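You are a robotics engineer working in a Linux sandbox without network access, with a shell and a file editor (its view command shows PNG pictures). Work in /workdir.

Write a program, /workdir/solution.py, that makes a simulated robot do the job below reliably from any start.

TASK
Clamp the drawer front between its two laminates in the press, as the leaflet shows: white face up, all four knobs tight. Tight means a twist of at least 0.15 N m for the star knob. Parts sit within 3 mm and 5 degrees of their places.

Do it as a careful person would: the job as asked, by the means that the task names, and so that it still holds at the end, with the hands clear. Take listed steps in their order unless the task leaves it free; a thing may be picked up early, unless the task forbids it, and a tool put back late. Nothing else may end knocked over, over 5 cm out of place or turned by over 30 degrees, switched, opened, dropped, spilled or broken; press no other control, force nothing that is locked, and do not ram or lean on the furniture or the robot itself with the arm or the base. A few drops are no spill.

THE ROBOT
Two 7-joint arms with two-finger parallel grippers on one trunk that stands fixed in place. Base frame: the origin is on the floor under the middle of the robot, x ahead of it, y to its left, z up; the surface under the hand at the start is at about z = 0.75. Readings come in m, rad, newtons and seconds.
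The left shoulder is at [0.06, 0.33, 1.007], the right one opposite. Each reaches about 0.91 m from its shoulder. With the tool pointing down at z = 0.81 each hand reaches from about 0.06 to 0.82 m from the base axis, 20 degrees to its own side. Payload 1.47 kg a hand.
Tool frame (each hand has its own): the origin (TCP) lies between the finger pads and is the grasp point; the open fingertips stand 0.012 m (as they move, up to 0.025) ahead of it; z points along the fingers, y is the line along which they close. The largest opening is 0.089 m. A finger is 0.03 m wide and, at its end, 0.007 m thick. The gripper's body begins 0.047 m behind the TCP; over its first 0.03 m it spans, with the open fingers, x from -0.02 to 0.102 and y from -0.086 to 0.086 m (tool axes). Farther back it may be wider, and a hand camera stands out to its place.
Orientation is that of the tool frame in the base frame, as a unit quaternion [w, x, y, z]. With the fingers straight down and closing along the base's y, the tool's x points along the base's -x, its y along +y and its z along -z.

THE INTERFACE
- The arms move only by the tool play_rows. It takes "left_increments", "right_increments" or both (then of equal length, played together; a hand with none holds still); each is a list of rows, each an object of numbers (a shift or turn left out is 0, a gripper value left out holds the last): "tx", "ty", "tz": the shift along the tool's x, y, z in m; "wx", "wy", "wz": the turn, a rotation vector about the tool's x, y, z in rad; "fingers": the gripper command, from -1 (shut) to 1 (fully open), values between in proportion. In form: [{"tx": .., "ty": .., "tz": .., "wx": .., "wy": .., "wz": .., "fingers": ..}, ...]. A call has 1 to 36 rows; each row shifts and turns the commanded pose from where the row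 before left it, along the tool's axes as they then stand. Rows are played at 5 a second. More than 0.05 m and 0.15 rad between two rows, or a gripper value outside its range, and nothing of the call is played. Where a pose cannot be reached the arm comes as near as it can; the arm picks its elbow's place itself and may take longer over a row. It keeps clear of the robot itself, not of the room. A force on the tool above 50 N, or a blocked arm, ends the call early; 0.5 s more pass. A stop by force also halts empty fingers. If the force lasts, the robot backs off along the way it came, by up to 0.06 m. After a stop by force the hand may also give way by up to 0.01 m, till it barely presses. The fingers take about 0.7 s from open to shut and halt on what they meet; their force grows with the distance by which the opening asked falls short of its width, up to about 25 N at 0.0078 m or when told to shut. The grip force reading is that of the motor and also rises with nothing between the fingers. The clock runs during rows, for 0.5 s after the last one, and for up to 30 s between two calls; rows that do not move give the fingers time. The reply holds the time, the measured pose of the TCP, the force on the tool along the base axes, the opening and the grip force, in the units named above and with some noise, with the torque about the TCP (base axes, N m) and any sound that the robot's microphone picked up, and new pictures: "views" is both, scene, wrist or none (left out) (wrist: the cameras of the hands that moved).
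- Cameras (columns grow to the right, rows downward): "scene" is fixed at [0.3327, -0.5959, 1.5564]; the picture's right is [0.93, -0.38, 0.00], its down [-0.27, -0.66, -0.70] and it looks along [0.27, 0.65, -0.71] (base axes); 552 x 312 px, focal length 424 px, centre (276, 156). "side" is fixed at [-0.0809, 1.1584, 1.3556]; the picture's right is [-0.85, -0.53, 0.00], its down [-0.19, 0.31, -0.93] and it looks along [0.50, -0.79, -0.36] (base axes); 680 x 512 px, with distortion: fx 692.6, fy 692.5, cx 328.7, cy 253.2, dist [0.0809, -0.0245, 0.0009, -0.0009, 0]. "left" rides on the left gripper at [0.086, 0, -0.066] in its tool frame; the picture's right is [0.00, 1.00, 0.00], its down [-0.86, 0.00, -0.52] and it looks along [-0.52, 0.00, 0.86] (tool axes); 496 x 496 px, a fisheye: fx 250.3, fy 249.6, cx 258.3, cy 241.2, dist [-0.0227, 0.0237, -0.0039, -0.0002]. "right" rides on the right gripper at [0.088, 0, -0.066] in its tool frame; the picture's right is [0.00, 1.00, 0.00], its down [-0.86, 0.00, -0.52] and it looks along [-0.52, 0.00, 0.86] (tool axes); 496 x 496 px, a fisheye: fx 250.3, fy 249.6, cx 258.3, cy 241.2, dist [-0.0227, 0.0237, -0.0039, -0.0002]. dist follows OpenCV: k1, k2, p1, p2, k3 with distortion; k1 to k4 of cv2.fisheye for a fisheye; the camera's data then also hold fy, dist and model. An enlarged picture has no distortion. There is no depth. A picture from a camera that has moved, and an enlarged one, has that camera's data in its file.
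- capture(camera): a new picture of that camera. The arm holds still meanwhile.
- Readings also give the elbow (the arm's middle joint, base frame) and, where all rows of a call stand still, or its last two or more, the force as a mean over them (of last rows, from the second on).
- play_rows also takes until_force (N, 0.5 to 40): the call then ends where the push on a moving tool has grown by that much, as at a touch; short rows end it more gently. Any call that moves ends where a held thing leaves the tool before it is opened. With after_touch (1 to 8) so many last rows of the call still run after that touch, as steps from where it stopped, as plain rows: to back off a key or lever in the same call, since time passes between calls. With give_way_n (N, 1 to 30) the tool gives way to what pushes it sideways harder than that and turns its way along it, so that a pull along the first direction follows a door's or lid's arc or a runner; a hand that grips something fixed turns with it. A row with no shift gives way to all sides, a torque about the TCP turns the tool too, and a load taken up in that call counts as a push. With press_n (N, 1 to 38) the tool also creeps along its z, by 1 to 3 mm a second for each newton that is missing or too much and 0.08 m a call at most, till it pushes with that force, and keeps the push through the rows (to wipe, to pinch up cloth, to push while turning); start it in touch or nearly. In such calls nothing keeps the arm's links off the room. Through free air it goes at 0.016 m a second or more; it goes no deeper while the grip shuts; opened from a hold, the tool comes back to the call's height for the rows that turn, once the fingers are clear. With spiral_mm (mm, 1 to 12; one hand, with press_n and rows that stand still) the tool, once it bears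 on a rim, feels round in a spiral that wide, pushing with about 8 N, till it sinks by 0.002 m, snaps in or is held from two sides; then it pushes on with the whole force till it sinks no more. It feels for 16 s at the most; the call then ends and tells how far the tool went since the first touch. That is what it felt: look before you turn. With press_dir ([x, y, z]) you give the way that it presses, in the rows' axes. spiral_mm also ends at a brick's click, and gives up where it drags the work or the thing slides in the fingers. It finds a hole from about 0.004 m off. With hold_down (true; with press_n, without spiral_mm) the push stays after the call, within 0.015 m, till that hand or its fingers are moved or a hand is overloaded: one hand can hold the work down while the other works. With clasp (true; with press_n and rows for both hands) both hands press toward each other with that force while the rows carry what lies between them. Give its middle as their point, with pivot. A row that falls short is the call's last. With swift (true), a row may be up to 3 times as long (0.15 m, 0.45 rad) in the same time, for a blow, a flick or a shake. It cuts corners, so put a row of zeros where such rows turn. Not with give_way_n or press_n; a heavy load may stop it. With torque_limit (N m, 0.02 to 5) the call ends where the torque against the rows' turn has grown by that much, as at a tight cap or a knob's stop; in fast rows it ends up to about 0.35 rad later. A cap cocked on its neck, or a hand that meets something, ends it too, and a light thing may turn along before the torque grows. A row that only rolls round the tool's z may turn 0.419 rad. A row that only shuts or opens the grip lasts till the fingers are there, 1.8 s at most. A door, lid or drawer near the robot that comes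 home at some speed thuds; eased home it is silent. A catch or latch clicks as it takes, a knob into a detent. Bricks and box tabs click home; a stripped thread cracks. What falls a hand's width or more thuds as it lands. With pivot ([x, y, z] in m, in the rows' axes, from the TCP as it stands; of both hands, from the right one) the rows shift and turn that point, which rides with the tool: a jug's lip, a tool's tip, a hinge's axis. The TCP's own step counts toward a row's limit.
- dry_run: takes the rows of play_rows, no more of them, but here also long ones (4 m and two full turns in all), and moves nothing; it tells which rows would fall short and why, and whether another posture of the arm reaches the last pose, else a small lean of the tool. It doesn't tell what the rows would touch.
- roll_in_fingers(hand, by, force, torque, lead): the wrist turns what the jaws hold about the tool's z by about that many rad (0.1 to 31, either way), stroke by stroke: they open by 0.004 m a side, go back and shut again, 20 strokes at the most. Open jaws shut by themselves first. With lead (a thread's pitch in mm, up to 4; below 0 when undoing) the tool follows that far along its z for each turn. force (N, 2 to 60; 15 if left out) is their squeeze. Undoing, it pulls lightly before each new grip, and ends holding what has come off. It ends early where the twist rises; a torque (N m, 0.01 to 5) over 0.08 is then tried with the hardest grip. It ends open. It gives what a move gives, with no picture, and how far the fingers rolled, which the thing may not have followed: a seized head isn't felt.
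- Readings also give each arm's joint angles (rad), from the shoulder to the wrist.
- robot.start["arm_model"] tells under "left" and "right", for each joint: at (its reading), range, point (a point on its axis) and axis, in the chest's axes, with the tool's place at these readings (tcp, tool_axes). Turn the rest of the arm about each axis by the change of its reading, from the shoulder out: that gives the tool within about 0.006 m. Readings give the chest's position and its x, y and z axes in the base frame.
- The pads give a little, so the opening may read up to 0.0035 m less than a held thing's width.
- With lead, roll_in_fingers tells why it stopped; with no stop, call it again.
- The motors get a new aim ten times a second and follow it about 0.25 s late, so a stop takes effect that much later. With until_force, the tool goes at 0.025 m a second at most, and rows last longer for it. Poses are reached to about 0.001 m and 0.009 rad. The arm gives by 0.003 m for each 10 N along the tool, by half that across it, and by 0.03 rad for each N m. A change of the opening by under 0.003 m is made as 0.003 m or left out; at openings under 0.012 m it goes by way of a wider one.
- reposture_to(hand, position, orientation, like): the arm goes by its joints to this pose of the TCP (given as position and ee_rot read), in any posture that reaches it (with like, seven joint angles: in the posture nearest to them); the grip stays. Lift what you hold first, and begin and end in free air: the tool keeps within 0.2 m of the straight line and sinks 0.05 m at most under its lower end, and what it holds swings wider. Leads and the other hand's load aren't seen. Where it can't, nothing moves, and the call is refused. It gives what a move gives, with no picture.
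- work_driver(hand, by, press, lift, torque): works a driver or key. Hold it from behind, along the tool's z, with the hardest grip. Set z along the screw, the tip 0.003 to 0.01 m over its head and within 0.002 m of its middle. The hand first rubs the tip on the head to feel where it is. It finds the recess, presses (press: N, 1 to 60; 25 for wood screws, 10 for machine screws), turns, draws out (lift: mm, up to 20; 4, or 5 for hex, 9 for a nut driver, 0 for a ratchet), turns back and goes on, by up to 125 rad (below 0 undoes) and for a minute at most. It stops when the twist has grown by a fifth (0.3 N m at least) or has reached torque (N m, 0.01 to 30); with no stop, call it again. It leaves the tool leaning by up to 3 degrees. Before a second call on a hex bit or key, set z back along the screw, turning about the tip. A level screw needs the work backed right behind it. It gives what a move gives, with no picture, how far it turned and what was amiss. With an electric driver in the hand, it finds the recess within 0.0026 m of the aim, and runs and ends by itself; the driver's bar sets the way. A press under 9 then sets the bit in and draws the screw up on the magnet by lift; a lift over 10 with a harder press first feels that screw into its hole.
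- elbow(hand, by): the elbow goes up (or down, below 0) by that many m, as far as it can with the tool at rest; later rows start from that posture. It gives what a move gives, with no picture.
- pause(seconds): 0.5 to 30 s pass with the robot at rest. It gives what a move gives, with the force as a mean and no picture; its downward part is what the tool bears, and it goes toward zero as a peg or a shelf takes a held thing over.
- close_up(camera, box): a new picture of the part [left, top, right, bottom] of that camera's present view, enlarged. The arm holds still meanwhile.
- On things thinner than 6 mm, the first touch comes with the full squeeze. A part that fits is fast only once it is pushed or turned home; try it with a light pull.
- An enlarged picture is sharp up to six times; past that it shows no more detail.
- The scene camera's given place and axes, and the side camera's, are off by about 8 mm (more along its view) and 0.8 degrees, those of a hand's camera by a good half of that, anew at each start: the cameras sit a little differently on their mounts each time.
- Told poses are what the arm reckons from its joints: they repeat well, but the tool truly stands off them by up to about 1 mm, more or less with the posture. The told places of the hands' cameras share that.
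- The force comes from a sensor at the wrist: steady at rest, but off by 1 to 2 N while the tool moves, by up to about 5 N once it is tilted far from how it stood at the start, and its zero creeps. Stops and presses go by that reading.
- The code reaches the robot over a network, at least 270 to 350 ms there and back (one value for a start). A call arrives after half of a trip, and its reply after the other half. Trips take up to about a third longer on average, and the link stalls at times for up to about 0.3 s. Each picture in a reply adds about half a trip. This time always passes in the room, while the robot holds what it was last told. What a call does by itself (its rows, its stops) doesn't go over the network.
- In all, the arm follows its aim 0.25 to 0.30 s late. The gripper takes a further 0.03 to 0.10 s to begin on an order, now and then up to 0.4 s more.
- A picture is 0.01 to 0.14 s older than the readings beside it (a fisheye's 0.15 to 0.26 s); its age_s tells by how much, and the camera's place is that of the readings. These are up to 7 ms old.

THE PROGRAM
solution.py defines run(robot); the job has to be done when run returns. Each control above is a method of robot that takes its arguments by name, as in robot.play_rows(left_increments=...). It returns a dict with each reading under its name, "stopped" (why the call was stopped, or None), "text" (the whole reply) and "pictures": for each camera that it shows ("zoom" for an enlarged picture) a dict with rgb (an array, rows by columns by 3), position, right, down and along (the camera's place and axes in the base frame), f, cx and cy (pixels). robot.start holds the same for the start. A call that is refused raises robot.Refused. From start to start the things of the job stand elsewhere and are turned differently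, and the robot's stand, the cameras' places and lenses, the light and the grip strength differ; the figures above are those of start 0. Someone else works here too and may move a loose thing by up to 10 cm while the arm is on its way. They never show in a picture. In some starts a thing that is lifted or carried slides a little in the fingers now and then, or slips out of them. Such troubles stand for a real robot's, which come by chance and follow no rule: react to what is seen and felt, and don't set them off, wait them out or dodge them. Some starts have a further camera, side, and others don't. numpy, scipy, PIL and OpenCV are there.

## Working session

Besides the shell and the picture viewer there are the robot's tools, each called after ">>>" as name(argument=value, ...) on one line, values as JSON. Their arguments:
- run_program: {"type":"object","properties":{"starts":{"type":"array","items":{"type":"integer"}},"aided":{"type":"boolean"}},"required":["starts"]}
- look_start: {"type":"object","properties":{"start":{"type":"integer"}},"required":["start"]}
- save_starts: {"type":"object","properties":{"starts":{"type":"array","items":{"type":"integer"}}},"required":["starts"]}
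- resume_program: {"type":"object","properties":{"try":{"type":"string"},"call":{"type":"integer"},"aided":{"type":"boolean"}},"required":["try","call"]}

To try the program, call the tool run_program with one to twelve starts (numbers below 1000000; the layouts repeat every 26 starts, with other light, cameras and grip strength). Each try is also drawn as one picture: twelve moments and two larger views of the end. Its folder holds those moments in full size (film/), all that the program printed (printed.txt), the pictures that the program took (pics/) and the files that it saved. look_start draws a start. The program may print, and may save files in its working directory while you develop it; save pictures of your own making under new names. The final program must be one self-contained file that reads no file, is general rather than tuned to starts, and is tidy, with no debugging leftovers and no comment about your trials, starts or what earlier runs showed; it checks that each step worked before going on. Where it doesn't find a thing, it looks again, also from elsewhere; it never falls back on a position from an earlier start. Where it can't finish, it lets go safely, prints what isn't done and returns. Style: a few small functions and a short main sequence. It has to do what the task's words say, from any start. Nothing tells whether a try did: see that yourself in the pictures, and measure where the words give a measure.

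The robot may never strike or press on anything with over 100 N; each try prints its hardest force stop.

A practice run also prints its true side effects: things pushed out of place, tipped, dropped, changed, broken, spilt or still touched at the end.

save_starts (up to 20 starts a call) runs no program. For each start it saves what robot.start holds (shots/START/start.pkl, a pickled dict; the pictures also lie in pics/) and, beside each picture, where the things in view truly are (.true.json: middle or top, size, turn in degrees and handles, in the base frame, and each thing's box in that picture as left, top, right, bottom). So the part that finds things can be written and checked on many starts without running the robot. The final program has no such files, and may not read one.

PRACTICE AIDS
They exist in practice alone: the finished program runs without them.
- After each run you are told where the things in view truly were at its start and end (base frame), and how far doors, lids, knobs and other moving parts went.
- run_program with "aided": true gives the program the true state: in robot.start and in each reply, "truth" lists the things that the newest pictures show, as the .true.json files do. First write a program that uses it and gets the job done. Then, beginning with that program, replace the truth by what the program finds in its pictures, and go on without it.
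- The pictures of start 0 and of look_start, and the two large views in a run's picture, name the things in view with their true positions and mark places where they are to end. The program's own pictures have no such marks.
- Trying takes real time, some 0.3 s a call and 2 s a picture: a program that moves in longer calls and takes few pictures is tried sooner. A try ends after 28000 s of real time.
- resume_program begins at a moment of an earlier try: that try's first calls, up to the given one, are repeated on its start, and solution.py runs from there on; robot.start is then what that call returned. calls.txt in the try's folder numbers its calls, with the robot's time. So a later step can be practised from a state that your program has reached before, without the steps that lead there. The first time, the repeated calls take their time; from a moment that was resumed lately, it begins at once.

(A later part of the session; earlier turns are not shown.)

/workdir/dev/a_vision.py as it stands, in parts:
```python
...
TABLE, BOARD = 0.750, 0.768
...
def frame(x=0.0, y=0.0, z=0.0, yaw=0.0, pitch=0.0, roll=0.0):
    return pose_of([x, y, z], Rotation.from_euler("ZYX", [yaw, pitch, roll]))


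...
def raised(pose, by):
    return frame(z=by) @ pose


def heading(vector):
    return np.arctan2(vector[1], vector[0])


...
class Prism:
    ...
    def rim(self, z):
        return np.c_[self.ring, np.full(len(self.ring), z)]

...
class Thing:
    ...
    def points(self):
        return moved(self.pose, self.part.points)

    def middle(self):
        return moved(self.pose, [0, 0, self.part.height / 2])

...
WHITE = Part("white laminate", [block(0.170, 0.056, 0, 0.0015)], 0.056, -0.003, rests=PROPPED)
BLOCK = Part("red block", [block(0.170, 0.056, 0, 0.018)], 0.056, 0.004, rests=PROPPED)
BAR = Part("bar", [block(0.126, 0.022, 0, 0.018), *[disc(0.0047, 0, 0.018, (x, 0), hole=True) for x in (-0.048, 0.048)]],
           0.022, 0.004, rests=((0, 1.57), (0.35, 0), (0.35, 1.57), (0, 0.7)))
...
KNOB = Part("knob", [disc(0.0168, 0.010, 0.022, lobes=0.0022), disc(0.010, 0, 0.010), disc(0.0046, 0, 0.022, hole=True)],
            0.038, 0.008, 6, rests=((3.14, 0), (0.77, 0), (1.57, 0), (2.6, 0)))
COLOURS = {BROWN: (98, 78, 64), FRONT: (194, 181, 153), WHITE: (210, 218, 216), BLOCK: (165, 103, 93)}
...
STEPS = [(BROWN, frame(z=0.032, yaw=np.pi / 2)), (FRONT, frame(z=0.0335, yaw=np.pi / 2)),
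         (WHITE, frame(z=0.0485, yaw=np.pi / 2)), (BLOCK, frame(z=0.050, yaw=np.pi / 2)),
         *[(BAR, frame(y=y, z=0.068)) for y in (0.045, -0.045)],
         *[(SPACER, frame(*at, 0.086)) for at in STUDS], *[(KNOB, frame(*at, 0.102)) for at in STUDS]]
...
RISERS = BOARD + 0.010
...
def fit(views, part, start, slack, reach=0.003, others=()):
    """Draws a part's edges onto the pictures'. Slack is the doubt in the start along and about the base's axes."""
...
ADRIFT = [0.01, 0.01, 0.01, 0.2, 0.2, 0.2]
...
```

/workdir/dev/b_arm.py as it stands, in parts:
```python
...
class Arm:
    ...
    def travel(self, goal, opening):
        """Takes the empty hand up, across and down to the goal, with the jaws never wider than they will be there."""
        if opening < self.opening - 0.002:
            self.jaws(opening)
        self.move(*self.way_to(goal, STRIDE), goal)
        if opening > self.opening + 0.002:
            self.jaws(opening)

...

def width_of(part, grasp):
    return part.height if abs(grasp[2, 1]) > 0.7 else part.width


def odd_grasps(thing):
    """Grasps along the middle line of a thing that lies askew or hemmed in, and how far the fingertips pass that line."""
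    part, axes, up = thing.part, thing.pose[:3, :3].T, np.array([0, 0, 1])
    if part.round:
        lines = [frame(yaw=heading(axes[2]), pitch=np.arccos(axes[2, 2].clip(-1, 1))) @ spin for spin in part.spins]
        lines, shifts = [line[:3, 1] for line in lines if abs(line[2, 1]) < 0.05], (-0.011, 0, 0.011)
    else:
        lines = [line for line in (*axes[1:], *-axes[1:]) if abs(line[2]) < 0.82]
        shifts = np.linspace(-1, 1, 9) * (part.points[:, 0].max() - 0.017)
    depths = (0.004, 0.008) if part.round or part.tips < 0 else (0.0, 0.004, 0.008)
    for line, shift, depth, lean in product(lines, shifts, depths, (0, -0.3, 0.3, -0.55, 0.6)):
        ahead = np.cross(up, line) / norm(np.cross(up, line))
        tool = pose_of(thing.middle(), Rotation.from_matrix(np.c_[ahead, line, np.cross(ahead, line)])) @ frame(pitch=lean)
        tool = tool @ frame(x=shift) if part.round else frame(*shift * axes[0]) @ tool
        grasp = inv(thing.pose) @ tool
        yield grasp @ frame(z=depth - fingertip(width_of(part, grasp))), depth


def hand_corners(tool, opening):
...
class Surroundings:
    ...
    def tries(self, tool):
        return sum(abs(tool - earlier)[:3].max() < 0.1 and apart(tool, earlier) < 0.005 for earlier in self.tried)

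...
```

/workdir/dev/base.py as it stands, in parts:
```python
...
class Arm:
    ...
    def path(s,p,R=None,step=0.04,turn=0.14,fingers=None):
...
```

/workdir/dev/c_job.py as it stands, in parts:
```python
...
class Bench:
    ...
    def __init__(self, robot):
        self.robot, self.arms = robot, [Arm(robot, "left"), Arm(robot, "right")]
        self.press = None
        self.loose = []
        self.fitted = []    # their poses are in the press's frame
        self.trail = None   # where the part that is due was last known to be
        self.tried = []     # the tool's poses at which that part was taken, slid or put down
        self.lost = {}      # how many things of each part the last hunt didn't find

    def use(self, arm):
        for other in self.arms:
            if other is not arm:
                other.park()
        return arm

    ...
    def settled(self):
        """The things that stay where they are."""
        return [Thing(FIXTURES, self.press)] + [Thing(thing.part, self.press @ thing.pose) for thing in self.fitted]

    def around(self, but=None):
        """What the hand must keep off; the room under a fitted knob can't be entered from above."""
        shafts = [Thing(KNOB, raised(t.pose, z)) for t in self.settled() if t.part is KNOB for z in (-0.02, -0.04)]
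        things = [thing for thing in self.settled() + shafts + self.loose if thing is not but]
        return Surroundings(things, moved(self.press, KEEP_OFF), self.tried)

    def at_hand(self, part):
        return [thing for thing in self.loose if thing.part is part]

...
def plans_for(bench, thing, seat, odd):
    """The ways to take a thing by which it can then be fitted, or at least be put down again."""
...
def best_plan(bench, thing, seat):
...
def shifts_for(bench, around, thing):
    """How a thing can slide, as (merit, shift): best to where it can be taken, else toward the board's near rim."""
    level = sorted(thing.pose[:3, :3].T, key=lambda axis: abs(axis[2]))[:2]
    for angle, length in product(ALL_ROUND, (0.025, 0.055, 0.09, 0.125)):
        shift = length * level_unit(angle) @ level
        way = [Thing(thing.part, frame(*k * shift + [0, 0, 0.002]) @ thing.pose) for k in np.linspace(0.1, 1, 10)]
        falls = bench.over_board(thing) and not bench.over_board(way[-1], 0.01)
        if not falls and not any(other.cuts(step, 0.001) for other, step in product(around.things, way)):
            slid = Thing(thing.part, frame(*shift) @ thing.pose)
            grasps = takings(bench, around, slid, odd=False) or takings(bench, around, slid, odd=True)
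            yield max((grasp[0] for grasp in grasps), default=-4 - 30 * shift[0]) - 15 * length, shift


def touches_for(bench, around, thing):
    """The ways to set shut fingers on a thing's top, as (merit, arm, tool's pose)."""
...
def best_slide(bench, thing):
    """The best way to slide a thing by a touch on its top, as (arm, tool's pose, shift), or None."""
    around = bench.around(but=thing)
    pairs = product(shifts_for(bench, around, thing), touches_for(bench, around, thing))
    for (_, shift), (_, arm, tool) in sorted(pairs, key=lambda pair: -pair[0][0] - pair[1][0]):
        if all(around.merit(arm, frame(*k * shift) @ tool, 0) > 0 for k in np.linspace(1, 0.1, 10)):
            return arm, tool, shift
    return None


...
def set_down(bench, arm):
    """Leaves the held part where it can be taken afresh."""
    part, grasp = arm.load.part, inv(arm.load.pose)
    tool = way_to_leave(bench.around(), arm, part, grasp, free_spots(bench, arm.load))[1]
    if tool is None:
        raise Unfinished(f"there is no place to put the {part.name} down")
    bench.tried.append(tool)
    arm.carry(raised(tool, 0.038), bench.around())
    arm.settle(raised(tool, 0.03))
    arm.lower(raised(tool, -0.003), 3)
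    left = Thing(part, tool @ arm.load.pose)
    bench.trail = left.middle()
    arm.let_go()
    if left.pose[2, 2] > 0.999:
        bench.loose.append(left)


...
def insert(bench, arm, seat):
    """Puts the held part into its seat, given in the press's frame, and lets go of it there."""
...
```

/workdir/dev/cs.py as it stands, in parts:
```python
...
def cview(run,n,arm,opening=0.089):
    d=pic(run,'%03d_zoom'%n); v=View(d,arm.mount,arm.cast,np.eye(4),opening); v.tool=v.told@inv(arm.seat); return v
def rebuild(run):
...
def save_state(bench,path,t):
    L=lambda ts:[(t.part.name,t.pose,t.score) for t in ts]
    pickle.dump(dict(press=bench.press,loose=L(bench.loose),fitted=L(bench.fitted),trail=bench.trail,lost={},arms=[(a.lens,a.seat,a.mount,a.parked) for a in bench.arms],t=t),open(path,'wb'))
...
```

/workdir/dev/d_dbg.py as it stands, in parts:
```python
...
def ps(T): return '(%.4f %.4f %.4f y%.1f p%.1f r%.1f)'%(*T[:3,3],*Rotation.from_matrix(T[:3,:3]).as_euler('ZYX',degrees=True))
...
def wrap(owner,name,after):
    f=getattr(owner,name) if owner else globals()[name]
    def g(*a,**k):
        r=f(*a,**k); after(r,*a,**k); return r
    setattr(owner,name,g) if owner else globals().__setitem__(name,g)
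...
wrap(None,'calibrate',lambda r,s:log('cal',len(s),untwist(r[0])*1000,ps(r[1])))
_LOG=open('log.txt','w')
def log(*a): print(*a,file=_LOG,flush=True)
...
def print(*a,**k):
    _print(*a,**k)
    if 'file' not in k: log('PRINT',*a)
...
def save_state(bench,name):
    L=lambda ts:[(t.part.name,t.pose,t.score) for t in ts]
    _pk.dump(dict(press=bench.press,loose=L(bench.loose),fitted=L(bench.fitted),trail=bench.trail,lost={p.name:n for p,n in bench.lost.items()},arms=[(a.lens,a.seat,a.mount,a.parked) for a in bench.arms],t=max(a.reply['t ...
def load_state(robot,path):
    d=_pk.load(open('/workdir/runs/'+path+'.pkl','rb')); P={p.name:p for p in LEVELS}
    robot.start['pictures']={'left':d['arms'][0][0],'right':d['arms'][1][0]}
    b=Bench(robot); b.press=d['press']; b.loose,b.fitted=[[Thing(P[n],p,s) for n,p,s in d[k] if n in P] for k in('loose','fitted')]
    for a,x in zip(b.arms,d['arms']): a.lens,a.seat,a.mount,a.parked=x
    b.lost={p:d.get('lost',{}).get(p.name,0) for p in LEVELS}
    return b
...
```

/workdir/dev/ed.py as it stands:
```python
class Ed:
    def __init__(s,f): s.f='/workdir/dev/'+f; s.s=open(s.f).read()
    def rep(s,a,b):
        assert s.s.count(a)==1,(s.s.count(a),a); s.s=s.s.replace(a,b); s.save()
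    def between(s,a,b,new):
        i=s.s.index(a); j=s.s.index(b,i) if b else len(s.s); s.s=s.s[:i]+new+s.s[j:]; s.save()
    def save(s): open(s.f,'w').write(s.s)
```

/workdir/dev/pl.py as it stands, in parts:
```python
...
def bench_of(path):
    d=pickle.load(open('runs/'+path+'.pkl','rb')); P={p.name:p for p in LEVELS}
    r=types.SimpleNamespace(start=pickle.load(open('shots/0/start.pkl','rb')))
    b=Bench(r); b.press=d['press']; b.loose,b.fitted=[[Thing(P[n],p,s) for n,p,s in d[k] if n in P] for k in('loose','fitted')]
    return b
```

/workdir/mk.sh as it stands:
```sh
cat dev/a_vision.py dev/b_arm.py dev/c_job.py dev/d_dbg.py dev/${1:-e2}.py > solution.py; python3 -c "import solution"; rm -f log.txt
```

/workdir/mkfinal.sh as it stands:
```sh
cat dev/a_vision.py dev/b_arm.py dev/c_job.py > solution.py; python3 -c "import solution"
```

```bash
cd /workdir; export OMP_NUM_THREADS=1; python3 - <<'E'
import sys; sys.path.insert(0,'dev')
from ed import Ed
e=Ed('b_arm.py')
e.between("def width_of(part, grasp):","        ahead = np.cross(up, line)",'''def width_of(part, grasp):
    return part.width * norm(grasp[:2, 1]) + part.height * abs(grasp[2, 1])


def closing_lines(thing):
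    """The lines along which the jaws may close on a thing, each with how far the fingertips may pass its middle."""
    part, axes, deep = thing.part, thing.pose[:3, :3].T, (0.004, 0.008)
    if part.round:
        lines = [frame(yaw=heading(axes[2]), pitch=np.arccos(axes[2, 2].clip(-1, 1))) @ spin for spin in part.spins]
        return list(product([line[:3, 1] for line in lines if abs(line[2, 1]) < 0.05], deep))
    sides = [line for line in (*axes[1:], *-axes[1:]) if abs(line[2]) < 0.82]
    diagonals = np.array(list(product((part.width, -part.width), (part.height, -part.height)))) @ axes[1:]
    diagonals = [line for line in diagonals / norm(diagonals[0]) if abs(line[2]) < abs(axes[1:, 2]).min() - 0.15]
    return [*product(sides, deep if part.tips < 0 else (0.0, *deep)), *product(diagonals, deep)]


def odd_grasps(thing):
    """Grasps along the middle line of a thing that lies askew or hemmed in, and how far the fingertips pass that line."""
    part, end, up = thing.part, thing.part.points[:, 0].max(), np.array([0, 0, 1])
    shifts = (-0.011, 0, 0.011) if part.round else (0.006 - end, *np.linspace(0.017 - end, end - 0.017, 9), end - 0.006)
    for (line, depth), shift, lean in product(closing_lines(thing), shifts, (0, -0.3, 0.3, -0.55, 0.6)):
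''')
e.rep("frame(*shift * axes[0]) @ tool","frame(*shift * thing.pose[:3, 0]) @ tool")
e=Ed('c_job.py')
e.rep('''    """How a thing can slide, as (merit, shift): best to where it can be taken, else toward the board's near rim."""
''','''    """How a thing can slide, as (merit, shift): home between the guides, to where it can be taken, or to the near rim."""
    home = (bench.press[:3, 3] - thing.pose[:3, 3]) * [1, 1, 0]
    if thing.part in COLOURS and norm(home) < 0.06 and abs(thing.pose[:3, 0] @ bench.press[:3, 0]) < 0.15:
        yield 4.0, home + 0.004 * home / norm(home)
''')
e.rep('''    pairs = product(shifts_for(bench, around, thing), touches_for(bench, around, thing))
''','''    shifts = [(merit - around.tries(frame(*thing.middle() + shift)), shift) for merit, shift in shifts_for(bench, around, thing)]
    pairs = product(shifts, touches_for(bench, around, thing))
''')
e.rep('''    bench.tried.append(tool)
    bench.use(arm).travel(raised(tool, 0.03), 0.0)''','''    bench.tried += [tool, frame(*thing.middle() + shift)]
    bench.use(arm).travel(raised(tool, 0.03), 0.0)''')
e.rep("# the tool's poses at which that part was taken, slid or put down","# the poses at which that part was taken, slid or put down")
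e=Ed('d_dbg.py')
e.rep("(a.lens,a.seat,a.mount,a.parked) for a in bench.arms],t=max","(a.lens,a.seat,a.mount,a.parked) for a in bench.arms],cast=[a.cast for a in bench.arms],t=max")
e.rep("    b.lost={p:d.get","    for a,x in zip(b.arms,d.get('cast',[])): a.cast=x\n    b.lost={p:d.get")
e.rep("_LOG=open(","wrap(None,'colour_cast',lambda r,*a:log('cast',r))\n_LOG=open(")
E
cat > dev/r5.py <<'E'
from cs import *
b=bench_of('040_start162/s3'); t=b.at_hand(BLOCK)[0]; t0=time.time()
for p in plans_for(b,t,STEPS[3][1],True): print(p.arm.side,ps(p.grasp),ps(inv(b.press)@t.pose@p.grasp),p.direct,p.roomy,p.merit,width_of(BLOCK,p.grasp))
print(time.time()-t0)
run='040_start152'; b=rebuild(run); b.fitted=[Thing(p,s) for p,s in STEPS[:2]]
b.loose=[Thing(BLOCK,frame(.605,.005,RISERS)),Thing(BAR,frame(.605,-.067,BOARD)),Thing(BAR,frame(.58,-.185,BOARD,1.29))]+[Thing(KNOB,frame(x,y,BOARD)) for x,y in((.725,.27),(.72,.185),(.725,.13),(.725,.06))]
vs=[cview(run,n,b.arms[0]) for n in (183,185,187)]
t=fit(vs,WHITE,frame(.599,.165,.822,np.pi/2,0,-0.18),ADRIFT,0.004,b.settled()); print(t.score,ps(inv(b.press)@t.pose),t.middle())
b.loose.append(t); b.trail=t.middle(); save_state(b,f'runs/{run}/s2.pkl',400)
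print(best_plan(b,t,STEPS[2][1]))
a,tool,sh=best_slide(b,t); print(a.side,ps(inv(b.press)@tool),sh)
E
python3 dev/r5.py; sed -n 172,190p runs/040_start152/calls.txt | tr '\n' '|'
```

```text
left (-0.0791 0.0052 0.0253 y0.1 p-0.3 r162.2) (-0.0682 -0.1285 0.0426 y0.0 p0.0 r-153.7) True True 3.9796602379892567 0.058821764679410964
left (-0.0841 0.0050 0.0246 y5.5 p-16.6 r161.4) (-0.0733 -0.1282 0.0419 y-7.8 p-15.4 r-152.6) False False 19.015453154470983 0.05882176467941096
left (-0.0887 0.0043 0.0224 y12.0 p-32.8 r158.7) (-0.0779 -0.1272 0.0399 y-16.8 p-30.4 r-149.1) False True 14.496836569363605 0.058821764679410964
left (-0.0791 0.0040 0.0215 y0.1 p-0.3 r162.2) (-0.0683 -0.1267 0.0390 y0.0 p0.0 r-153.7) True False 2.9999458761251807 0.058821764679410964
left (-0.0829 0.0038 0.0209 y5.5 p-16.6 r161.4) (-0.0721 -0.1265 0.0385 y-7.8 p-15.4 r-152.6) False False 12.32425810734609 0.05882176467941096
right (-0.0791 0.0000 0.0308 y0.0 p-0.4 r180.0) (-0.0683 -0.1361 0.0429 y-0.1 p0.0 r-135.9) True False 3.762420743817416 0.056
right (-0.0791 0.0052 0.0253 y0.1 p-0.3 r162.2) (-0.0682 -0.1285 0.0426 y0.0 p0.0 r-153.7) True True 4.005498199572453 0.058821764679410964
right (-0.0841 0.0050 0.0246 y5.5 p-16.6 r161.4) (-0.0733 -0.1282 0.0419 y-7.8 p-15.4 r-152.6) False False 12.592394250133989 0.05882176467941096
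right (-0.0887 0.0043 0.0224 y12.0 p-32.8 r158.7) (-0.0779 -0.1272 0.0399 y-16.8 p-30.4 r-149.1) False True 14.476427575189536 0.058821764679410964
right (0.0789 0.0040 0.0215 y0.1 p-0.3 r162.2) (0.0897 -0.1263 0.0383 y0.0 p0.0 r-153.7) True False 3.1590644838882804 0.058821764679410964
right (-0.0829 0.0038 0.0209 y5.5 p-16.6 r161.4) (-0.0721 -0.1265 0.0385 y-7.8 p-15.4 r-152.6) False False 12.315586017111336 0.05882176467941096
1.6339969635009766
0.906282044031263 (0.0047 -0.0001 0.0545 y90.1 p-0.1 r-11.3) [0.5993 0.1649 0.8232]
None
left (0.0044 -0.0001 0.0805 y-29.9 p0.0 r180.0) [-0.0087  0.0002 -0.    ]
172 466.3 s play_rows|173 469.5 s reposture_to|174 471.2 s play_rows|175 471.6 s close_up|176 478.8 s play_rows|177 479.1 s close_up|178 512.2 s play_rows|179 512.6 s close_up|180 516.9 s play_rows|181 517.3 s close_up|182 521.4 s play_rows|183 521.8 s close_up|184 524.5 s play_rows|185 529.6 s play_rows|186 531.4 s play_rows|187 532.9 s play_rows|188 535.2 s play_rows|189 543.4 s play_rows|190 546.1 s play_rows|
```

```bash
cd /workdir && ls && cat mk.sh mkfinal.sh && wc -l dev/a_vision.py dev/b_arm.py dev/c_job.py dev/d_dbg.py && cat dev/e10.py
```

```text
dev
dev_bak1
dev_bak2
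dev_bak3
dev_bak4
dev_bak5
final_037.py
final_040.py
mk.sh
mkfinal.sh
pics
runs
shots
solution.py
start0
v
cat dev/a_vision.py dev/b_arm.py dev/c_job.py dev/d_dbg.py dev/${1:-e2}.py > solution.py; python3 -c "import solution"; rm -f log.txt
cat dev/a_vision.py dev/b_arm.py dev/c_job.py > solution.py; python3 -c "import solution"
  498 dev/a_vision.py
  309 dev/b_arm.py
  587 dev/c_job.py
  128 dev/d_dbg.py
 1522 total
def run(robot):
    b=auto_state(robot,['036_start6:417'])
    if b is None: return print('replay out of step')
    go_on(b,10)
```

```bash
cd /workdir && cat dev/c_job.py
```

```text
# ---------------------------------------------------------------- finding things

class Bench:
    """The arms, and what is known of the press and the parts."""

    def __init__(self, robot):
        self.robot, self.arms = robot, [Arm(robot, "left"), Arm(robot, "right")]
        self.press = None
        self.loose = []
        self.fitted = []    # their poses are in the press's frame
        self.trail = None   # where the part that is due was last known to be
        self.tried = []     # the poses at which that part was taken, slid or put down
        self.lost = {}      # how many things of each part the last hunt didn't find

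    def use(self, arm):
        for other in self.arms:
            if other is not arm:
                other.park()
        return arm

    def nearest_arm(self, point):
        return self.use(min(self.arms, key=lambda arm: norm((point - arm.shoulder)[:2]) + 0.03 * arm.parked))

    def settled(self):
        """The things that stay where they are."""
        return [Thing(FIXTURES, self.press)] + [Thing(thing.part, self.press @ thing.pose) for thing in self.fitted]

    def around(self, but=None):
        """What the hand must keep off; the room under a fitted knob can't be entered from above."""
        shafts = [Thing(KNOB, raised(t.pose, z)) for t in self.settled() if t.part is KNOB for z in (-0.02, -0.04)]
        things = [thing for thing in self.settled() + shafts + self.loose if thing is not but]
        return Surroundings(things, moved(self.press, KEEP_OFF), self.tried)

    def at_hand(self, part):
        return [thing for thing in self.loose if thing.part is part]

    def missing(self, part):
        return sum(kind is part for kind, _ in STEPS[len(self.fitted):]) - len(self.at_hand(part))

    def forget(self, thing):
        self.loose.remove(thing)
        self.trail = thing.middle()

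    def turn_to(self, part):
        self.trail, self.tried = np.mean([thing.middle() for thing in self.at_hand(part)] or tiles(self), axis=0), []

    def over_board(self, thing, margin=0.0):
        x, y, _ = moved(inv(self.press), thing.middle())
        return margin - 0.12 < x and abs(y) < 0.37 - margin

    def near_rim(self, thing, margin):
        return self.over_board(thing, -margin) and not self.over_board(thing, margin)

    def may_lie(self, thing):
        """Whether there is something to lie on at the thing's place and height."""
        in_press = (abs(moved(inv(self.press), thing.middle())[:2]) < [0.07, 0.105]).all()
        on_ground = self.over_board(thing) == (thing.pose[2, 3] > TABLE + 0.005) or self.near_rim(thing, 0.004)
        return on_ground and not in_press


def find_press(bench):
    for x, y in product((0.60, 0.48, 0.72), (0.12, 0.30, -0.06, -0.24, 0.48, -0.42)):
        point = np.array([x, y, BOARD])
        arm = bench.nearest_arm(point)
        arm.overlook(point, 0.33)
        bench.press = spot_press(arm.look_round(point, 0.23), point, 0.14)
        if bench.press is not None:
            return
    raise Unfinished("the press wasn't found")


def calibrate_arm(bench, arm):
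    """Finds how the hand's camera sits, by looking at the press from several places and turns of the hand."""
    sightings = []
    for swing, y in ((2.1, 0), (1.1, 0), (0, 0.06), (0, -0.06), (-1.1, 0), (-2.1, 0), (-1.6, 0), (-0.5, 0), (0.5, 0), (1.6, 0)):
        bench.use(arm).overlook(moved(bench.press, [0, y, 0]), 0.26, swing)
        view = arm.look(moved(bench.press, PRESS.points), 0.02)
        seen = spot_press(view, bench.press[:3, 3], 0.04)
        if seen is not None:
            sightings.append((view, seen))
        if len(sightings) == 6:
            break
    if len(sightings) < 3:
        raise Unfinished(f"the {arm.side} camera doesn't make out the press")
    arm.mount, bench.press = calibrate(sightings)
    arm.cast = colour_cast([view for view, _ in sightings], bench.press)


def tiles(bench, rows=(-0.11, 0.01, 0.13)):
    return [moved(bench.press, [x, y, 0]) for k, y in enumerate((0.28, 0.12, -0.06, -0.22, -0.37)) for x in rows[::(-1) ** k]]


def glance(bench, parts, point):
    """Things of those parts that lie flat on their usual ground round a point, as one look from above shows them."""
    arm = bench.nearest_arm(point)
    arm.overlook(point, 0.27)
    view = arm.look_round(np.r_[point[:2], BOARD], 0.16)
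    found = [thing for part in parts for z in LEVELS[part]
             for thing in detect(view, part, np.r_[point[:2], z], 0.16, 6, bench.settled())]
    return distinct([thing for thing in found if bench.may_lie(thing) and view.shows(thing.points()).mean() > 0.9])


def views_round(bench, point, swings, span):
    """Views of a point on a slant, with the hand at each of those turns."""
    arm, views = bench.nearest_arm(point), []
    for swing in swings:
        arm.overlook(point, 0.26, swing * arm.sign, 0.12 if abs(swing) > 0.5 else 0.0)
        views.append(arm.look_round(point, span))
    return views


def scrutinize(bench, parts, point):
    """Things of those parts round a point, in any pose and on any ground."""
    views = views_round(bench, np.r_[point[:2], BOARD + 0.02], (0, 1.7, -2.2), 0.14)
    return [thing for part in parts for thing in locate(views, part, point, 0.12, bench.settled())]


def verified(bench, guess):
    """A guessed thing as fresh views from three sides show it, or None."""
    part, others = guess.part, bench.settled()
    views = views_round(bench, guess.middle(), (-1.0, 0.9, 2.6), part.radius + 0.02)
    thing = fit(views, part, guess.pose, ADRIFT, 0.003, others)
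    if clarity(views, thing, others) < (0.33 if part.round else 0.45) or not plausible(thing, views[0], others):
        return None
    if thing.pose[2, 2] < 0 and part is not KNOB:
        thing.pose = thing.pose @ frame(z=part.height, roll=np.pi)
    if norm(thing.pose[2, :2]) * part.radius < 0.0012 and thing.pose[2, 2] > 0:
        x, y, z = thing.pose[:3, 3]
        z = next((level for level in (TABLE, BOARD, RISERS) if abs(level - z) < 0.004), z)
        thing.pose = frame(x, y, z, heading(thing.pose[:, 0]))
    return thing


def hunt(bench, part, seat):
    """Looks ever farther afield and ever more closely till the things of a part are found."""
    def in_seat(*_):
        return [Thing(part, bench.press @ seat)] if norm((bench.trail - bench.press[:3, 3])[:2]) < 0.15 else []

    def wanting():
        return bench.missing(part) > bench.lost.get(part, 0) or not bench.at_hand(part)

    places = sorted(tiles(bench) + tiles(bench, [-0.28]), key=lambda point: norm(point - bench.trail))
    for search, point in [*product((in_seat, glance, scrutinize), [bench.trail]), *product((glance, scrutinize), places)]:
        guessed = search(bench, [part], point) if wanting() else []
        for guess in [g for g in guessed if not any(t.holds_middle_of(g) for t in bench.at_hand(part))][:3]:
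            thing = verified(bench, guess) if wanting() else None
            if thing:
                bench.loose = distinct(bench.loose + [thing])
    bench.lost[part] = max(0, bench.missing(part))


def survey(bench):
    """Finds all the parts before any is touched. By the board's rim, one view doesn't tell what a thing lies on."""
    for point in tiles(bench):
        bench.loose = distinct(bench.loose + glance(bench, LEVELS, point))
    bench.loose = distinct(filter(None, [verified(bench, t) if bench.near_rim(t, 0.016) else t for t in bench.loose]))
    for part, seat in dict(STEPS).items():
        bench.turn_to(part)
        hunt(bench, part, seat)


# ---------------------------------------------------------------- planning

# Swing, lean and roll of a hand that tips a thing; each keeps the wrist bent.
TIPPINGS = [(1.5, 0.85, 0), (-1.5, 0.85, 0), (0, -0.55, 0), (1.5, -0.55, 0), (-1.5, -0.55, 0), (0, 0, 0.9), (0, 0, -0.9)]
# Lean of shut fingers that slide a thing, and how far off the middle of its top they bear.
TOUCHES = [*product([0], (0, -0.011, 0.011, -0.018, 0.018), (0, -0.009, 0.009)), (0.3, 0.015, 0), (0.6, 0.015, 0)]
ALL_ROUND = np.arange(12) * np.pi / 6


@dataclass
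class Plan:
    arm: Arm
    thing: Thing
    grasp: np.ndarray
    direct: bool    # whether the grasp also serves for fitting the thing
    roomy: bool
    merit: float


def free_spots(bench, thing):
    """Where a thing can be left and taken up again: a slab on risers, anything thick on the table before the board."""
    spots = [frame(x, y, RISERS - BOARD) for x, y in RISER_PLACES if thing.part in COLOURS]
    spots += [frame(-0.175, y, TABLE - BOARD, np.pi / 2) for y in (-0.05, 0.03, 0.11, -0.13) if thing.part.tips > 0]
    return [bench.press @ spot for spot in spots if not any(
        Thing(thing.part, bench.press @ spot).cuts(other, -0.01) for other in bench.loose if other is not thing)]


def tipped(around, arm, part, grasp, spot, tipping):
    """A (merit, tool's pose) for standing a part on its edge at the spot, so that it falls upright or nearer to it."""
    (swing, lean, roll), width = tipping, width_of(part, grasp)
    tool = tool_at(0, 0, 0, heading(spot[:3, 3] - arm.shoulder) + swing, lean) @ frame(roll=roll)
    held = Thing(part, tool @ inv(grasp))
    lowest = np.vstack([held.points(), hand_corners(tool, width + 0.002)])[:, 2].min()
    tool[:3, 3] = spot[:3, 3] - [*held.middle()[:2], lowest]
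    merit, fall = around.merit(arm, raised(tool, 0.005), width + GAP), held.middle()[2] - lowest
    askew = np.arccos(np.clip(held.pose[2, 2] if part is KNOB else abs(held.pose[2, 2]), -1, 1))
    if merit < 0:
        return -1.0, tool
    return 15 + 0.2 * merit - 2.5 * askew - (40 + 100 * abs(roll)) * fall - 0.3 * around.tries(tool), tool


def way_to_leave(around, arm, part, grasp, spots):
    """The best (merit, tool's pose) for putting a part down: upright, or else tipped."""
    options = [(-1.0, None)]
    for spot in spots:
        merit, turn = around.best_spin(arm, Thing(part, spot), grasp)
        options.append((merit + 15 * (merit > 0), spot @ turn @ grasp))
    if max(merit for merit, _ in options) < 0:
        options += [tipped(around, arm, part, grasp, spot, tipping) for spot, tipping in product(spots, TIPPINGS)]
    return max(options, key=lambda option: option[0])


def takings(bench, around, thing, odd):
    """A thing's usual or odd grasps that can be made, as (merit, arm, grasp): the best of each attitude and depth."""
    part, kinds = thing.part, {}
    grasps = odd_grasps(thing) if odd else [(grasp_of(part, *style), 0.0) for style in STYLES]
    for arm, (grasp, depth) in product(bench.arms, grasps):
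        width = width_of(part, grasp)
        merit, turn = (around.merit(arm, thing.pose @ grasp, width + GAP), frame()) if odd else around.best_spin(arm, thing, grasp)
        tool = thing.pose @ turn @ grasp
        way_in = (around.room(backed(tool, by), width + GAP) > 0.001 for by in (0.018, 0.036, 0.055))
        if merit > 0 and around.tries(tool) < 2 and around.room(tool, width - 0.002) > 0 and all(way_in):
            off = moved(inv(tool), thing.middle())[0]
            kind = arm, depth, *grasp[2, :3].round(1), round(off / 0.007) * (part.round or not odd)
            merit += 40 * depth - 15 * abs(off) - 0.8 * around.tries(tool)
            kinds.setdefault(kind, []).append((merit, arm, turn @ grasp))
    return [max(options, key=lambda option: option[0]) for options in kinds.values()]


def plans_for(bench, thing, seat, odd):
    """The ways to take a thing by which it can then be fitted, or at least be put down again."""
    part, around, spots = thing.part, bench.around(but=thing), free_spots(bench, thing)
    for taking, arm, grasp in takings(bench, around, thing, odd):
        fitting = around.best_spin(arm, Thing(part, bench.press @ seat), grasp)[0]
        leaving = fitting if fitting > 0 else way_to_leave(around, arm, part, grasp, spots)[0]
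        if leaving > 0:
            roomy = around.room(thing.pose @ grasp, width_of(part, grasp) + GAP) > 0.004
            yield Plan(arm, thing, grasp, fitting > 0, roomy, taking + leaving)


def best_plan(bench, thing, seat):
    def rank(plan):
        return plan.roomy, plan.direct, plan.merit

    plans = list(plans_for(bench, thing, seat, odd=False))
    if not any(plan.roomy for plan in plans):
        plans += plans_for(bench, thing, seat, odd=True)
    return max(plans, key=rank, default=None)


def choose(bench, things, seat):
    """The plan to go on with, if any. Awkward things go first, as the press gets ever more in their way."""
    plans = filter(None, [best_plan(bench, thing, seat) for thing in things])
    return max(plans, key=lambda plan: (plan.roomy, plan.direct, plan.merit * (-1) ** plan.roomy), default=None)


def shifts_for(bench, around, thing):
    """How a thing can slide, as (merit, shift): home between the guides, to where it can be taken, or to the near rim."""
    home = (bench.press[:3, 3] - thing.pose[:3, 3]) * [1, 1, 0]
    if thing.part in COLOURS and norm(home) < 0.06 and abs(thing.pose[:3, 0] @ bench.press[:3, 0]) < 0.15:
        yield 4.0, home + 0.004 * home / norm(home)
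    level = sorted(thing.pose[:3, :3].T, key=lambda axis: abs(axis[2]))[:2]
    for angle, length in product(ALL_ROUND, (0.025, 0.055, 0.09, 0.125)):
        shift = length * level_unit(angle) @ level
        way = [Thing(thing.part, frame(*k * shift + [0, 0, 0.002]) @ thing.pose) for k in np.linspace(0.1, 1, 10)]
        falls = bench.over_board(thing) and not bench.over_board(way[-1], 0.01)
        if not falls and not any(other.cuts(step, 0.001) for other, step in product(around.things, way)):
            slid = Thing(thing.part, frame(*shift) @ thing.pose)
            grasps = takings(bench, around, slid, odd=False) or takings(bench, around, slid, odd=True)
            yield max((grasp[0] for grasp in grasps), default=-4 - 30 * shift[0]) - 15 * length, shift


def touches_for(bench, around, thing):
    """The ways to set shut fingers on a thing's top, as (merit, arm, tool's pose)."""
    steep = abs(thing.pose[2, :3]).argmax()
    top = thing.middle() + thing.pose[:3, steep] * np.sign(thing.pose[2, steep]) * np.ptp(thing.part.points[:, steep]) / 2
    for arm, yaw, (lean, x, y) in product(bench.arms, ALL_ROUND, TOUCHES):
        tool = tool_at(*top, yaw, lean) @ frame(x, y, -fingertip(0))
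        merit = around.merit(arm, tool, 0)
        if merit > 0:
            yield merit - 25 * abs(x) - 60 * abs(y) - 0.8 * around.tries(tool), arm, tool


def best_slide(bench, thing):
    """The best way to slide a thing by a touch on its top, as (arm, tool's pose, shift), or None."""
    around = bench.around(but=thing)
    shifts = [(merit - around.tries(frame(*thing.middle() + shift)), shift) for merit, shift in shifts_for(bench, around, thing)]
    pairs = product(shifts, touches_for(bench, around, thing))
    for (_, shift), (_, arm, tool) in sorted(pairs, key=lambda pair: -pair[0][0] - pair[1][0]):
        if all(around.merit(arm, frame(*k * shift) @ tool, 0) > 0 for k in np.linspace(1, 0.1, 10)):
            return arm, tool, shift
    return None


# ---------------------------------------------------------------- moving things

SAGS = (0.0, 0.006, 0.009, 0.012)   # of a part in the fingers; one view can't tell a smaller one from a shift sideways


def look_again(bench, arm, thing):
    """Renews a thing's pose from just above it."""
    part, view = thing.part, arm.look(thing.points(), 0.025)
    if thing.pose[2, 2] > 0.999:
        found = detect(view, part, thing.pose[:3, 3], 0.02, 3, bench.settled())
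    else:
        found = [fit([view], part, thing.pose, [0.001, 0.001, 0.0003, 0.003, 0.003, 0.03], 0.002, bench.settled())]
    if not found or found[0].score < 0.4:
        bench.forget(thing)
        raise Setback(f"the {part.name} isn't where it was seen")
    period, turn = 2 * np.pi / part.ways, heading((inv(thing.pose) @ found[0].pose)[:, 0])
    thing.pose = found[0].pose @ frame(yaw=-period * round(turn / period))


def pick(bench, plan):
    arm, thing, name = plan.arm, plan.thing, plan.thing.part.name
    width = width_of(thing.part, plan.grasp)
    bench.tried.append(thing.pose @ plan.grasp)
    bench.use(arm).travel(backed(thing.pose @ plan.grasp, 0.055), width + GAP)
    look_again(bench, arm, thing)
    tool = thing.pose @ plan.grasp
    if bench.around(but=thing).merit(arm, tool, width + GAP) < 0:
        raise Setback(f"the {name} needs another grasp")
    arm.settle(backed(tool, 0.035))
    bench.forget(thing)
    arm.load = Thing(thing.part, inv(plan.grasp))
    if arm.lower(tool) > 0.002:
        raise Setback(f"the fingers met something on their way to the {name}")
    arm.jaws(width - 0.009)
    if not arm.holds():
        raise Setback(f"the fingers didn't get the {name}")


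def set_down(bench, arm):
    """Leaves the held part where it can be taken afresh."""
    part, grasp = arm.load.part, inv(arm.load.pose)
    tool = way_to_leave(bench.around(), arm, part, grasp, free_spots(bench, arm.load))[1]
    if tool is None:
        raise Unfinished(f"there is no place to put the {part.name} down")
    bench.tried.append(tool)
    arm.carry(raised(tool, 0.038), bench.around())
    arm.settle(raised(tool, 0.03))
    arm.lower(raised(tool, -0.003), 3)
    left = Thing(part, tool @ arm.load.pose)
    bench.trail = left.middle()
    arm.let_go()
    if left.pose[2, 2] > 0.999:
        bench.loose.append(left)


def in_hand(arm):
    """Notes how the held part really lies in the fingers; it may have slid down in them."""
    part, expected = arm.load.part, arm.tool @ arm.load.pose
    view = arm.look(moved(expected, part.points), 0.012)
    fits = [fit([view], part, raised(expected, -sag), [0.004, 0.004, 0.001, 0.02, 0.02, 0.05]) for sag in SAGS]
    held = max(fits, key=lambda thing: thing.score - norm((thing.pose - expected)[:3, 3] * [30, 30, 10]))
    if held.score < 0.5 or not arm.holds():
        raise Setback(f"the {part.name} isn't in the hand as it was taken")
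    arm.load = Thing(part, inv(arm.tool) @ held.pose)
    return held


def sight_press(bench, arm, held, seat):
    """The press's pose as this hand sees it from where it is; judged by the one stud that a ring goes on."""
    mark = Thing(STUD, bench.press @ frame(*seat[:2, 3])) if held.part.round else Thing(LOADED_PRESS, bench.press)
    view = arm.look(mark.points(), 0.008)
    seen = fit([view], mark.part, mark.pose, [0.002, 0.002, 0.0003, 0.002, 0.002, 0.01], 0.003, [held, *bench.settled()[1:]])
    return seen.pose @ inv(mark.pose) @ bench.press if seen.score > 0.45 else bench.press


def seat_by_feel(arm, goal, entry):
    """Lowers the held part to its goal, which lies that far under the way in. Tells whether it got there."""
    part = arm.load.part
    overhang = max(0.0, -moved(inv(arm.load.pose), [0, 0, fingertip(part.width)])[2])
    for force in (5, 9, 9):
        short = arm.lower(raised(goal, -0.002), force) - 0.002
        if not arm.holds():
            raise Setback(f"the {part.name} left the fingers")
        if short > 0.55 * entry and part not in COLOURS:
            arm.feel_in()
            short = arm.tool[2, 3] - goal[2, 3]
            goal[:2, 3] = arm.tool[:2, 3]
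        if short < 0.003 + 1.3 * overhang:
            return True
    return False


def insert(bench, arm, seat):
    """Puts the held part into its seat, given in the press's frame, and lets go of it there."""
    part = arm.load.part
    seat = seat @ bench.around().best_spin(arm, Thing(part, bench.press @ seat), inv(arm.load.pose))[1]
    entry = (GUIDE_TOP if part in COLOURS else STUD_TOP) - seat[2, 3]
    hover = STUD_TOP + (0.028 if part.round else 0.018) - seat[2, 3]
    for _ in range(3):
        arm.carry(raised(bench.press @ seat @ inv(arm.load.pose), hover), bench.around())
        goal = sight_press(bench, arm, in_hand(arm), seat) @ seat @ inv(arm.load.pose)
        arm.settle(raised(goal, entry + 0.004))
        if seat_by_feel(arm, goal, entry):
            bench.trail = (bench.press @ seat)[:3, 3]
            arm.let_go()
            return confirm(bench, arm, Thing(part, bench.press @ seat))
    raise Setback(f"the {part.name} doesn't go down to its seat")


def confirm(bench, arm, meant):
    """Looks at a part that was just let go of in its seat."""
    view = arm.look(meant.points(), 0.012)
    seen = fit([view], meant.part, meant.pose, [0.002, 0.002, 0.001, 0.01, 0.01, 0.1], 0.002, [Thing(PRESS, bench.press)])
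    if seen.score < 0.5 or not colour_fits(view, seen) or not seated(seen, meant.pose):
        raise Setback(f"the {meant.part.name} isn't seen in its seat")
    bench.loose.append(seen)


def seated(thing, seat):
    local = inv(seat) @ thing.pose
    square = thing.part.round or abs(local[1, 0]) < 0.05
    return square and local[2, 2] > (0.98 if thing.part.round else 0.998) and norm(local[:3, 3]) < 0.003


def free_hands(bench):
    """Puts down what a hand still holds after a setback, or opens it and draws it back."""
    for arm in bench.arms:
        if arm.load and arm.holds():
            set_down(bench, arm)
        elif arm.load:
            bench.trail = arm.tool[:3, 3]
            arm.let_go()


def slide(bench, thing, arm, tool, shift):
    bench.tried += [tool, frame(*thing.middle() + shift)]
    bench.use(arm).travel(raised(tool, 0.03), 0.0)
    arm.settle(raised(tool, 0.015))
    bench.forget(thing)
    if arm.lower(raised(tool, -0.008), 3) > 0.003:
        arm.bear_down([STILL] * 3 + arm.rows_through([frame(*shift) @ arm.tool], 0.003), 4)
        bench.trail += shift
    arm.move(raised(arm.tool, 0.05))


def make_room(bench, things):
    """Frees one of the things that no grasp fits: slides it, or else takes its nearest loose neighbour away."""
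    for thing in things:
        way = best_slide(bench, thing)
        if way:
            return slide(bench, thing, *way)
    thing = things[0]
    for other in sorted(bench.loose, key=lambda other: apart(other.pose, thing.pose)):
        near = apart(other.pose, thing.pose) < other.part.radius + thing.part.radius + 0.02
        plan = best_plan(bench, other, dict(STEPS)[other.part]) if near else None
        if plan:
            return pick(bench, plan)
    bench.forget(thing)
    raise Setback(f"no {thing.part.name} can be taken as it lies")


def install(bench, part, seat):
    """Brings a part into its seat, by way of a better place to take it from if need be."""
    for _ in range(4):
        free_hands(bench)
        hunt(bench, part, seat)
        things = [thing for thing in bench.at_hand(part) if thing.middle()[2] > BOARD + 0.03] or bench.at_hand(part)
        if not things:
            raise Unfinished(f"no {part.name} is to be found")
        for thing in things:
            if seated(thing, bench.press @ seat):
                bench.loose = [other for other in bench.loose if not thing.holds_middle_of(other)]
                return bench.fitted.append(Thing(part, seat))
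        plan = choose(bench, things, seat)
        if plan is None:
            make_room(bench, things)
            continue
        pick(bench, plan)
        if plan.direct:
            insert(bench, plan.arm, seat)
    raise Setback(f"the {part.name} isn't fitted yet")


# ---------------------------------------------------------------- tightening

SNUG, TIGHT = 0.15, 0.33    # N m
SWEEP = 2.4         # the wrist turns this far either way
PITCH = 0.00125     # of the studs' thread
SEATED = 0.0945     # height of a knob on the clamped stack, in the press's frame


def take_knob(bench, knob):
    """Brings an open hand down round a knob that sits on its stud, with the wrist wound back."""
    point = (bench.press @ knob.pose)[:3, 3]
    arm = bench.nearest_arm(point)
    tool = frame(*point, heading(point - arm.shoulder) + SWEEP) @ grasp_of(KNOB)
    arm.travel(raised(tool, 0.025), KNOB.width + GAP)
    arm.settle(raised(tool, 0.02))
    arm.load = Thing(KNOB, inv(grasp_of(KNOB)))
    if arm.lower(tool) > 0.003:
        raise Setback("the fingers met something on their way to a knob")
    return arm


def prove_twist(arm, torque, idle):
    """Whether a held knob resists with that torque during a short further turn, in which the pads may ride over its lobes."""
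    for _ in range(5):
        arm.play([{"wz": 0.04}] * 3 + [STILL] * 3)
        if arm.reply[arm.side + "_ft_torque"][2] - idle > torque:
            return True
    return False


def turn_knob(bench, knob, strokes, step, torque):
    """Turns a knob down in strokes of twelve steps till it resists with that torque. Tells whether it did so at once."""
    arm, turned, resists = take_knob(bench, knob), 0.0, False
    for _ in range(strokes):
        start, idle = arm.swing(arm.tool), arm.reply[arm.side + "_ft_torque"][2]
        arm.jaws(KNOB.width - 0.009)
        if not arm.holds():
            raise Setback("a knob isn't on its stud")
        free = arm.play([{"tz": 0.0024 * step}] + [{"wz": step}] * 12, torque_limit=torque)
        turned += start - arm.swing(arm.tool)
        if not free:
            resists = prove_twist(arm, 0.85 * torque, idle)
            break
        arm.jaws(KNOB.width + GAP)
        arm.play([{"wz": -step}] * 12)
    knob.pose = frame(*knob.pose[:2, 3], max(SEATED, knob.pose[2, 3] - PITCH * turned / (2 * np.pi)))
    arm.let_go()
    return resists and turned < 0.6


def tighten(bench):
    """Runs the knobs down evenly, so that the bars stay level, and tightens them crosswise till none gives."""
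    free_hands(bench)
    knobs, firm = [bench.fitted[i] for i in (-4, -1, -3, -2)], 0
    for strokes, knob in product((7, 3), knobs):
        turn_knob(bench, knob, strokes, 2 * SWEEP / 12, SNUG)
    for knob in knobs * 6:
        firm = firm + 1 if turn_knob(bench, knob, 3, 0.08, TIGHT) else 0
        if firm == len(knobs):
            return
    raise Unfinished("the knobs don't all hold their twist")


# ---------------------------------------------------------------- the job

def attempt(step, bench, *details):
    """Does a step, and takes it up again after each setback."""
    for _ in range(10):
        try:
            return step(bench, *details)
        except (Setback, bench.robot.Refused) as setback:
            print(f"Trying again: {setback}.")
    raise Unfinished("a step failed time and again")


def get_ready(bench):
    for arm in bench.arms:
        arm.unfold(0.3 * arm.sign)
        arm.park()


def withdraw(bench):
    free_hands(bench)
    for arm in bench.arms:
        arm.park()


def run(robot):
    bench = Bench(robot)
    try:
        attempt(get_ready, bench)
        attempt(find_press, bench)
        for arm in reversed(bench.arms):
            attempt(calibrate_arm, bench, arm)
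        attempt(survey, bench)
        for part, seat in STEPS:
            bench.turn_to(part)
            attempt(install, bench, part, seat)
        attempt(tighten, bench)
        print("The press is loaded and all four knobs are tight.")
    except Unfinished as trouble:
        left = [f"fit a {part.name}" for part, _ in STEPS[len(bench.fitted):]] + ["tighten the knobs"]
        print(f"Stopped: {trouble}. Still to do: {', '.join(left)}.")
    try:
        attempt(withdraw, bench)
    except Unfinished as trouble:
        print(f"The hands aren't clear: {trouble}.")
```

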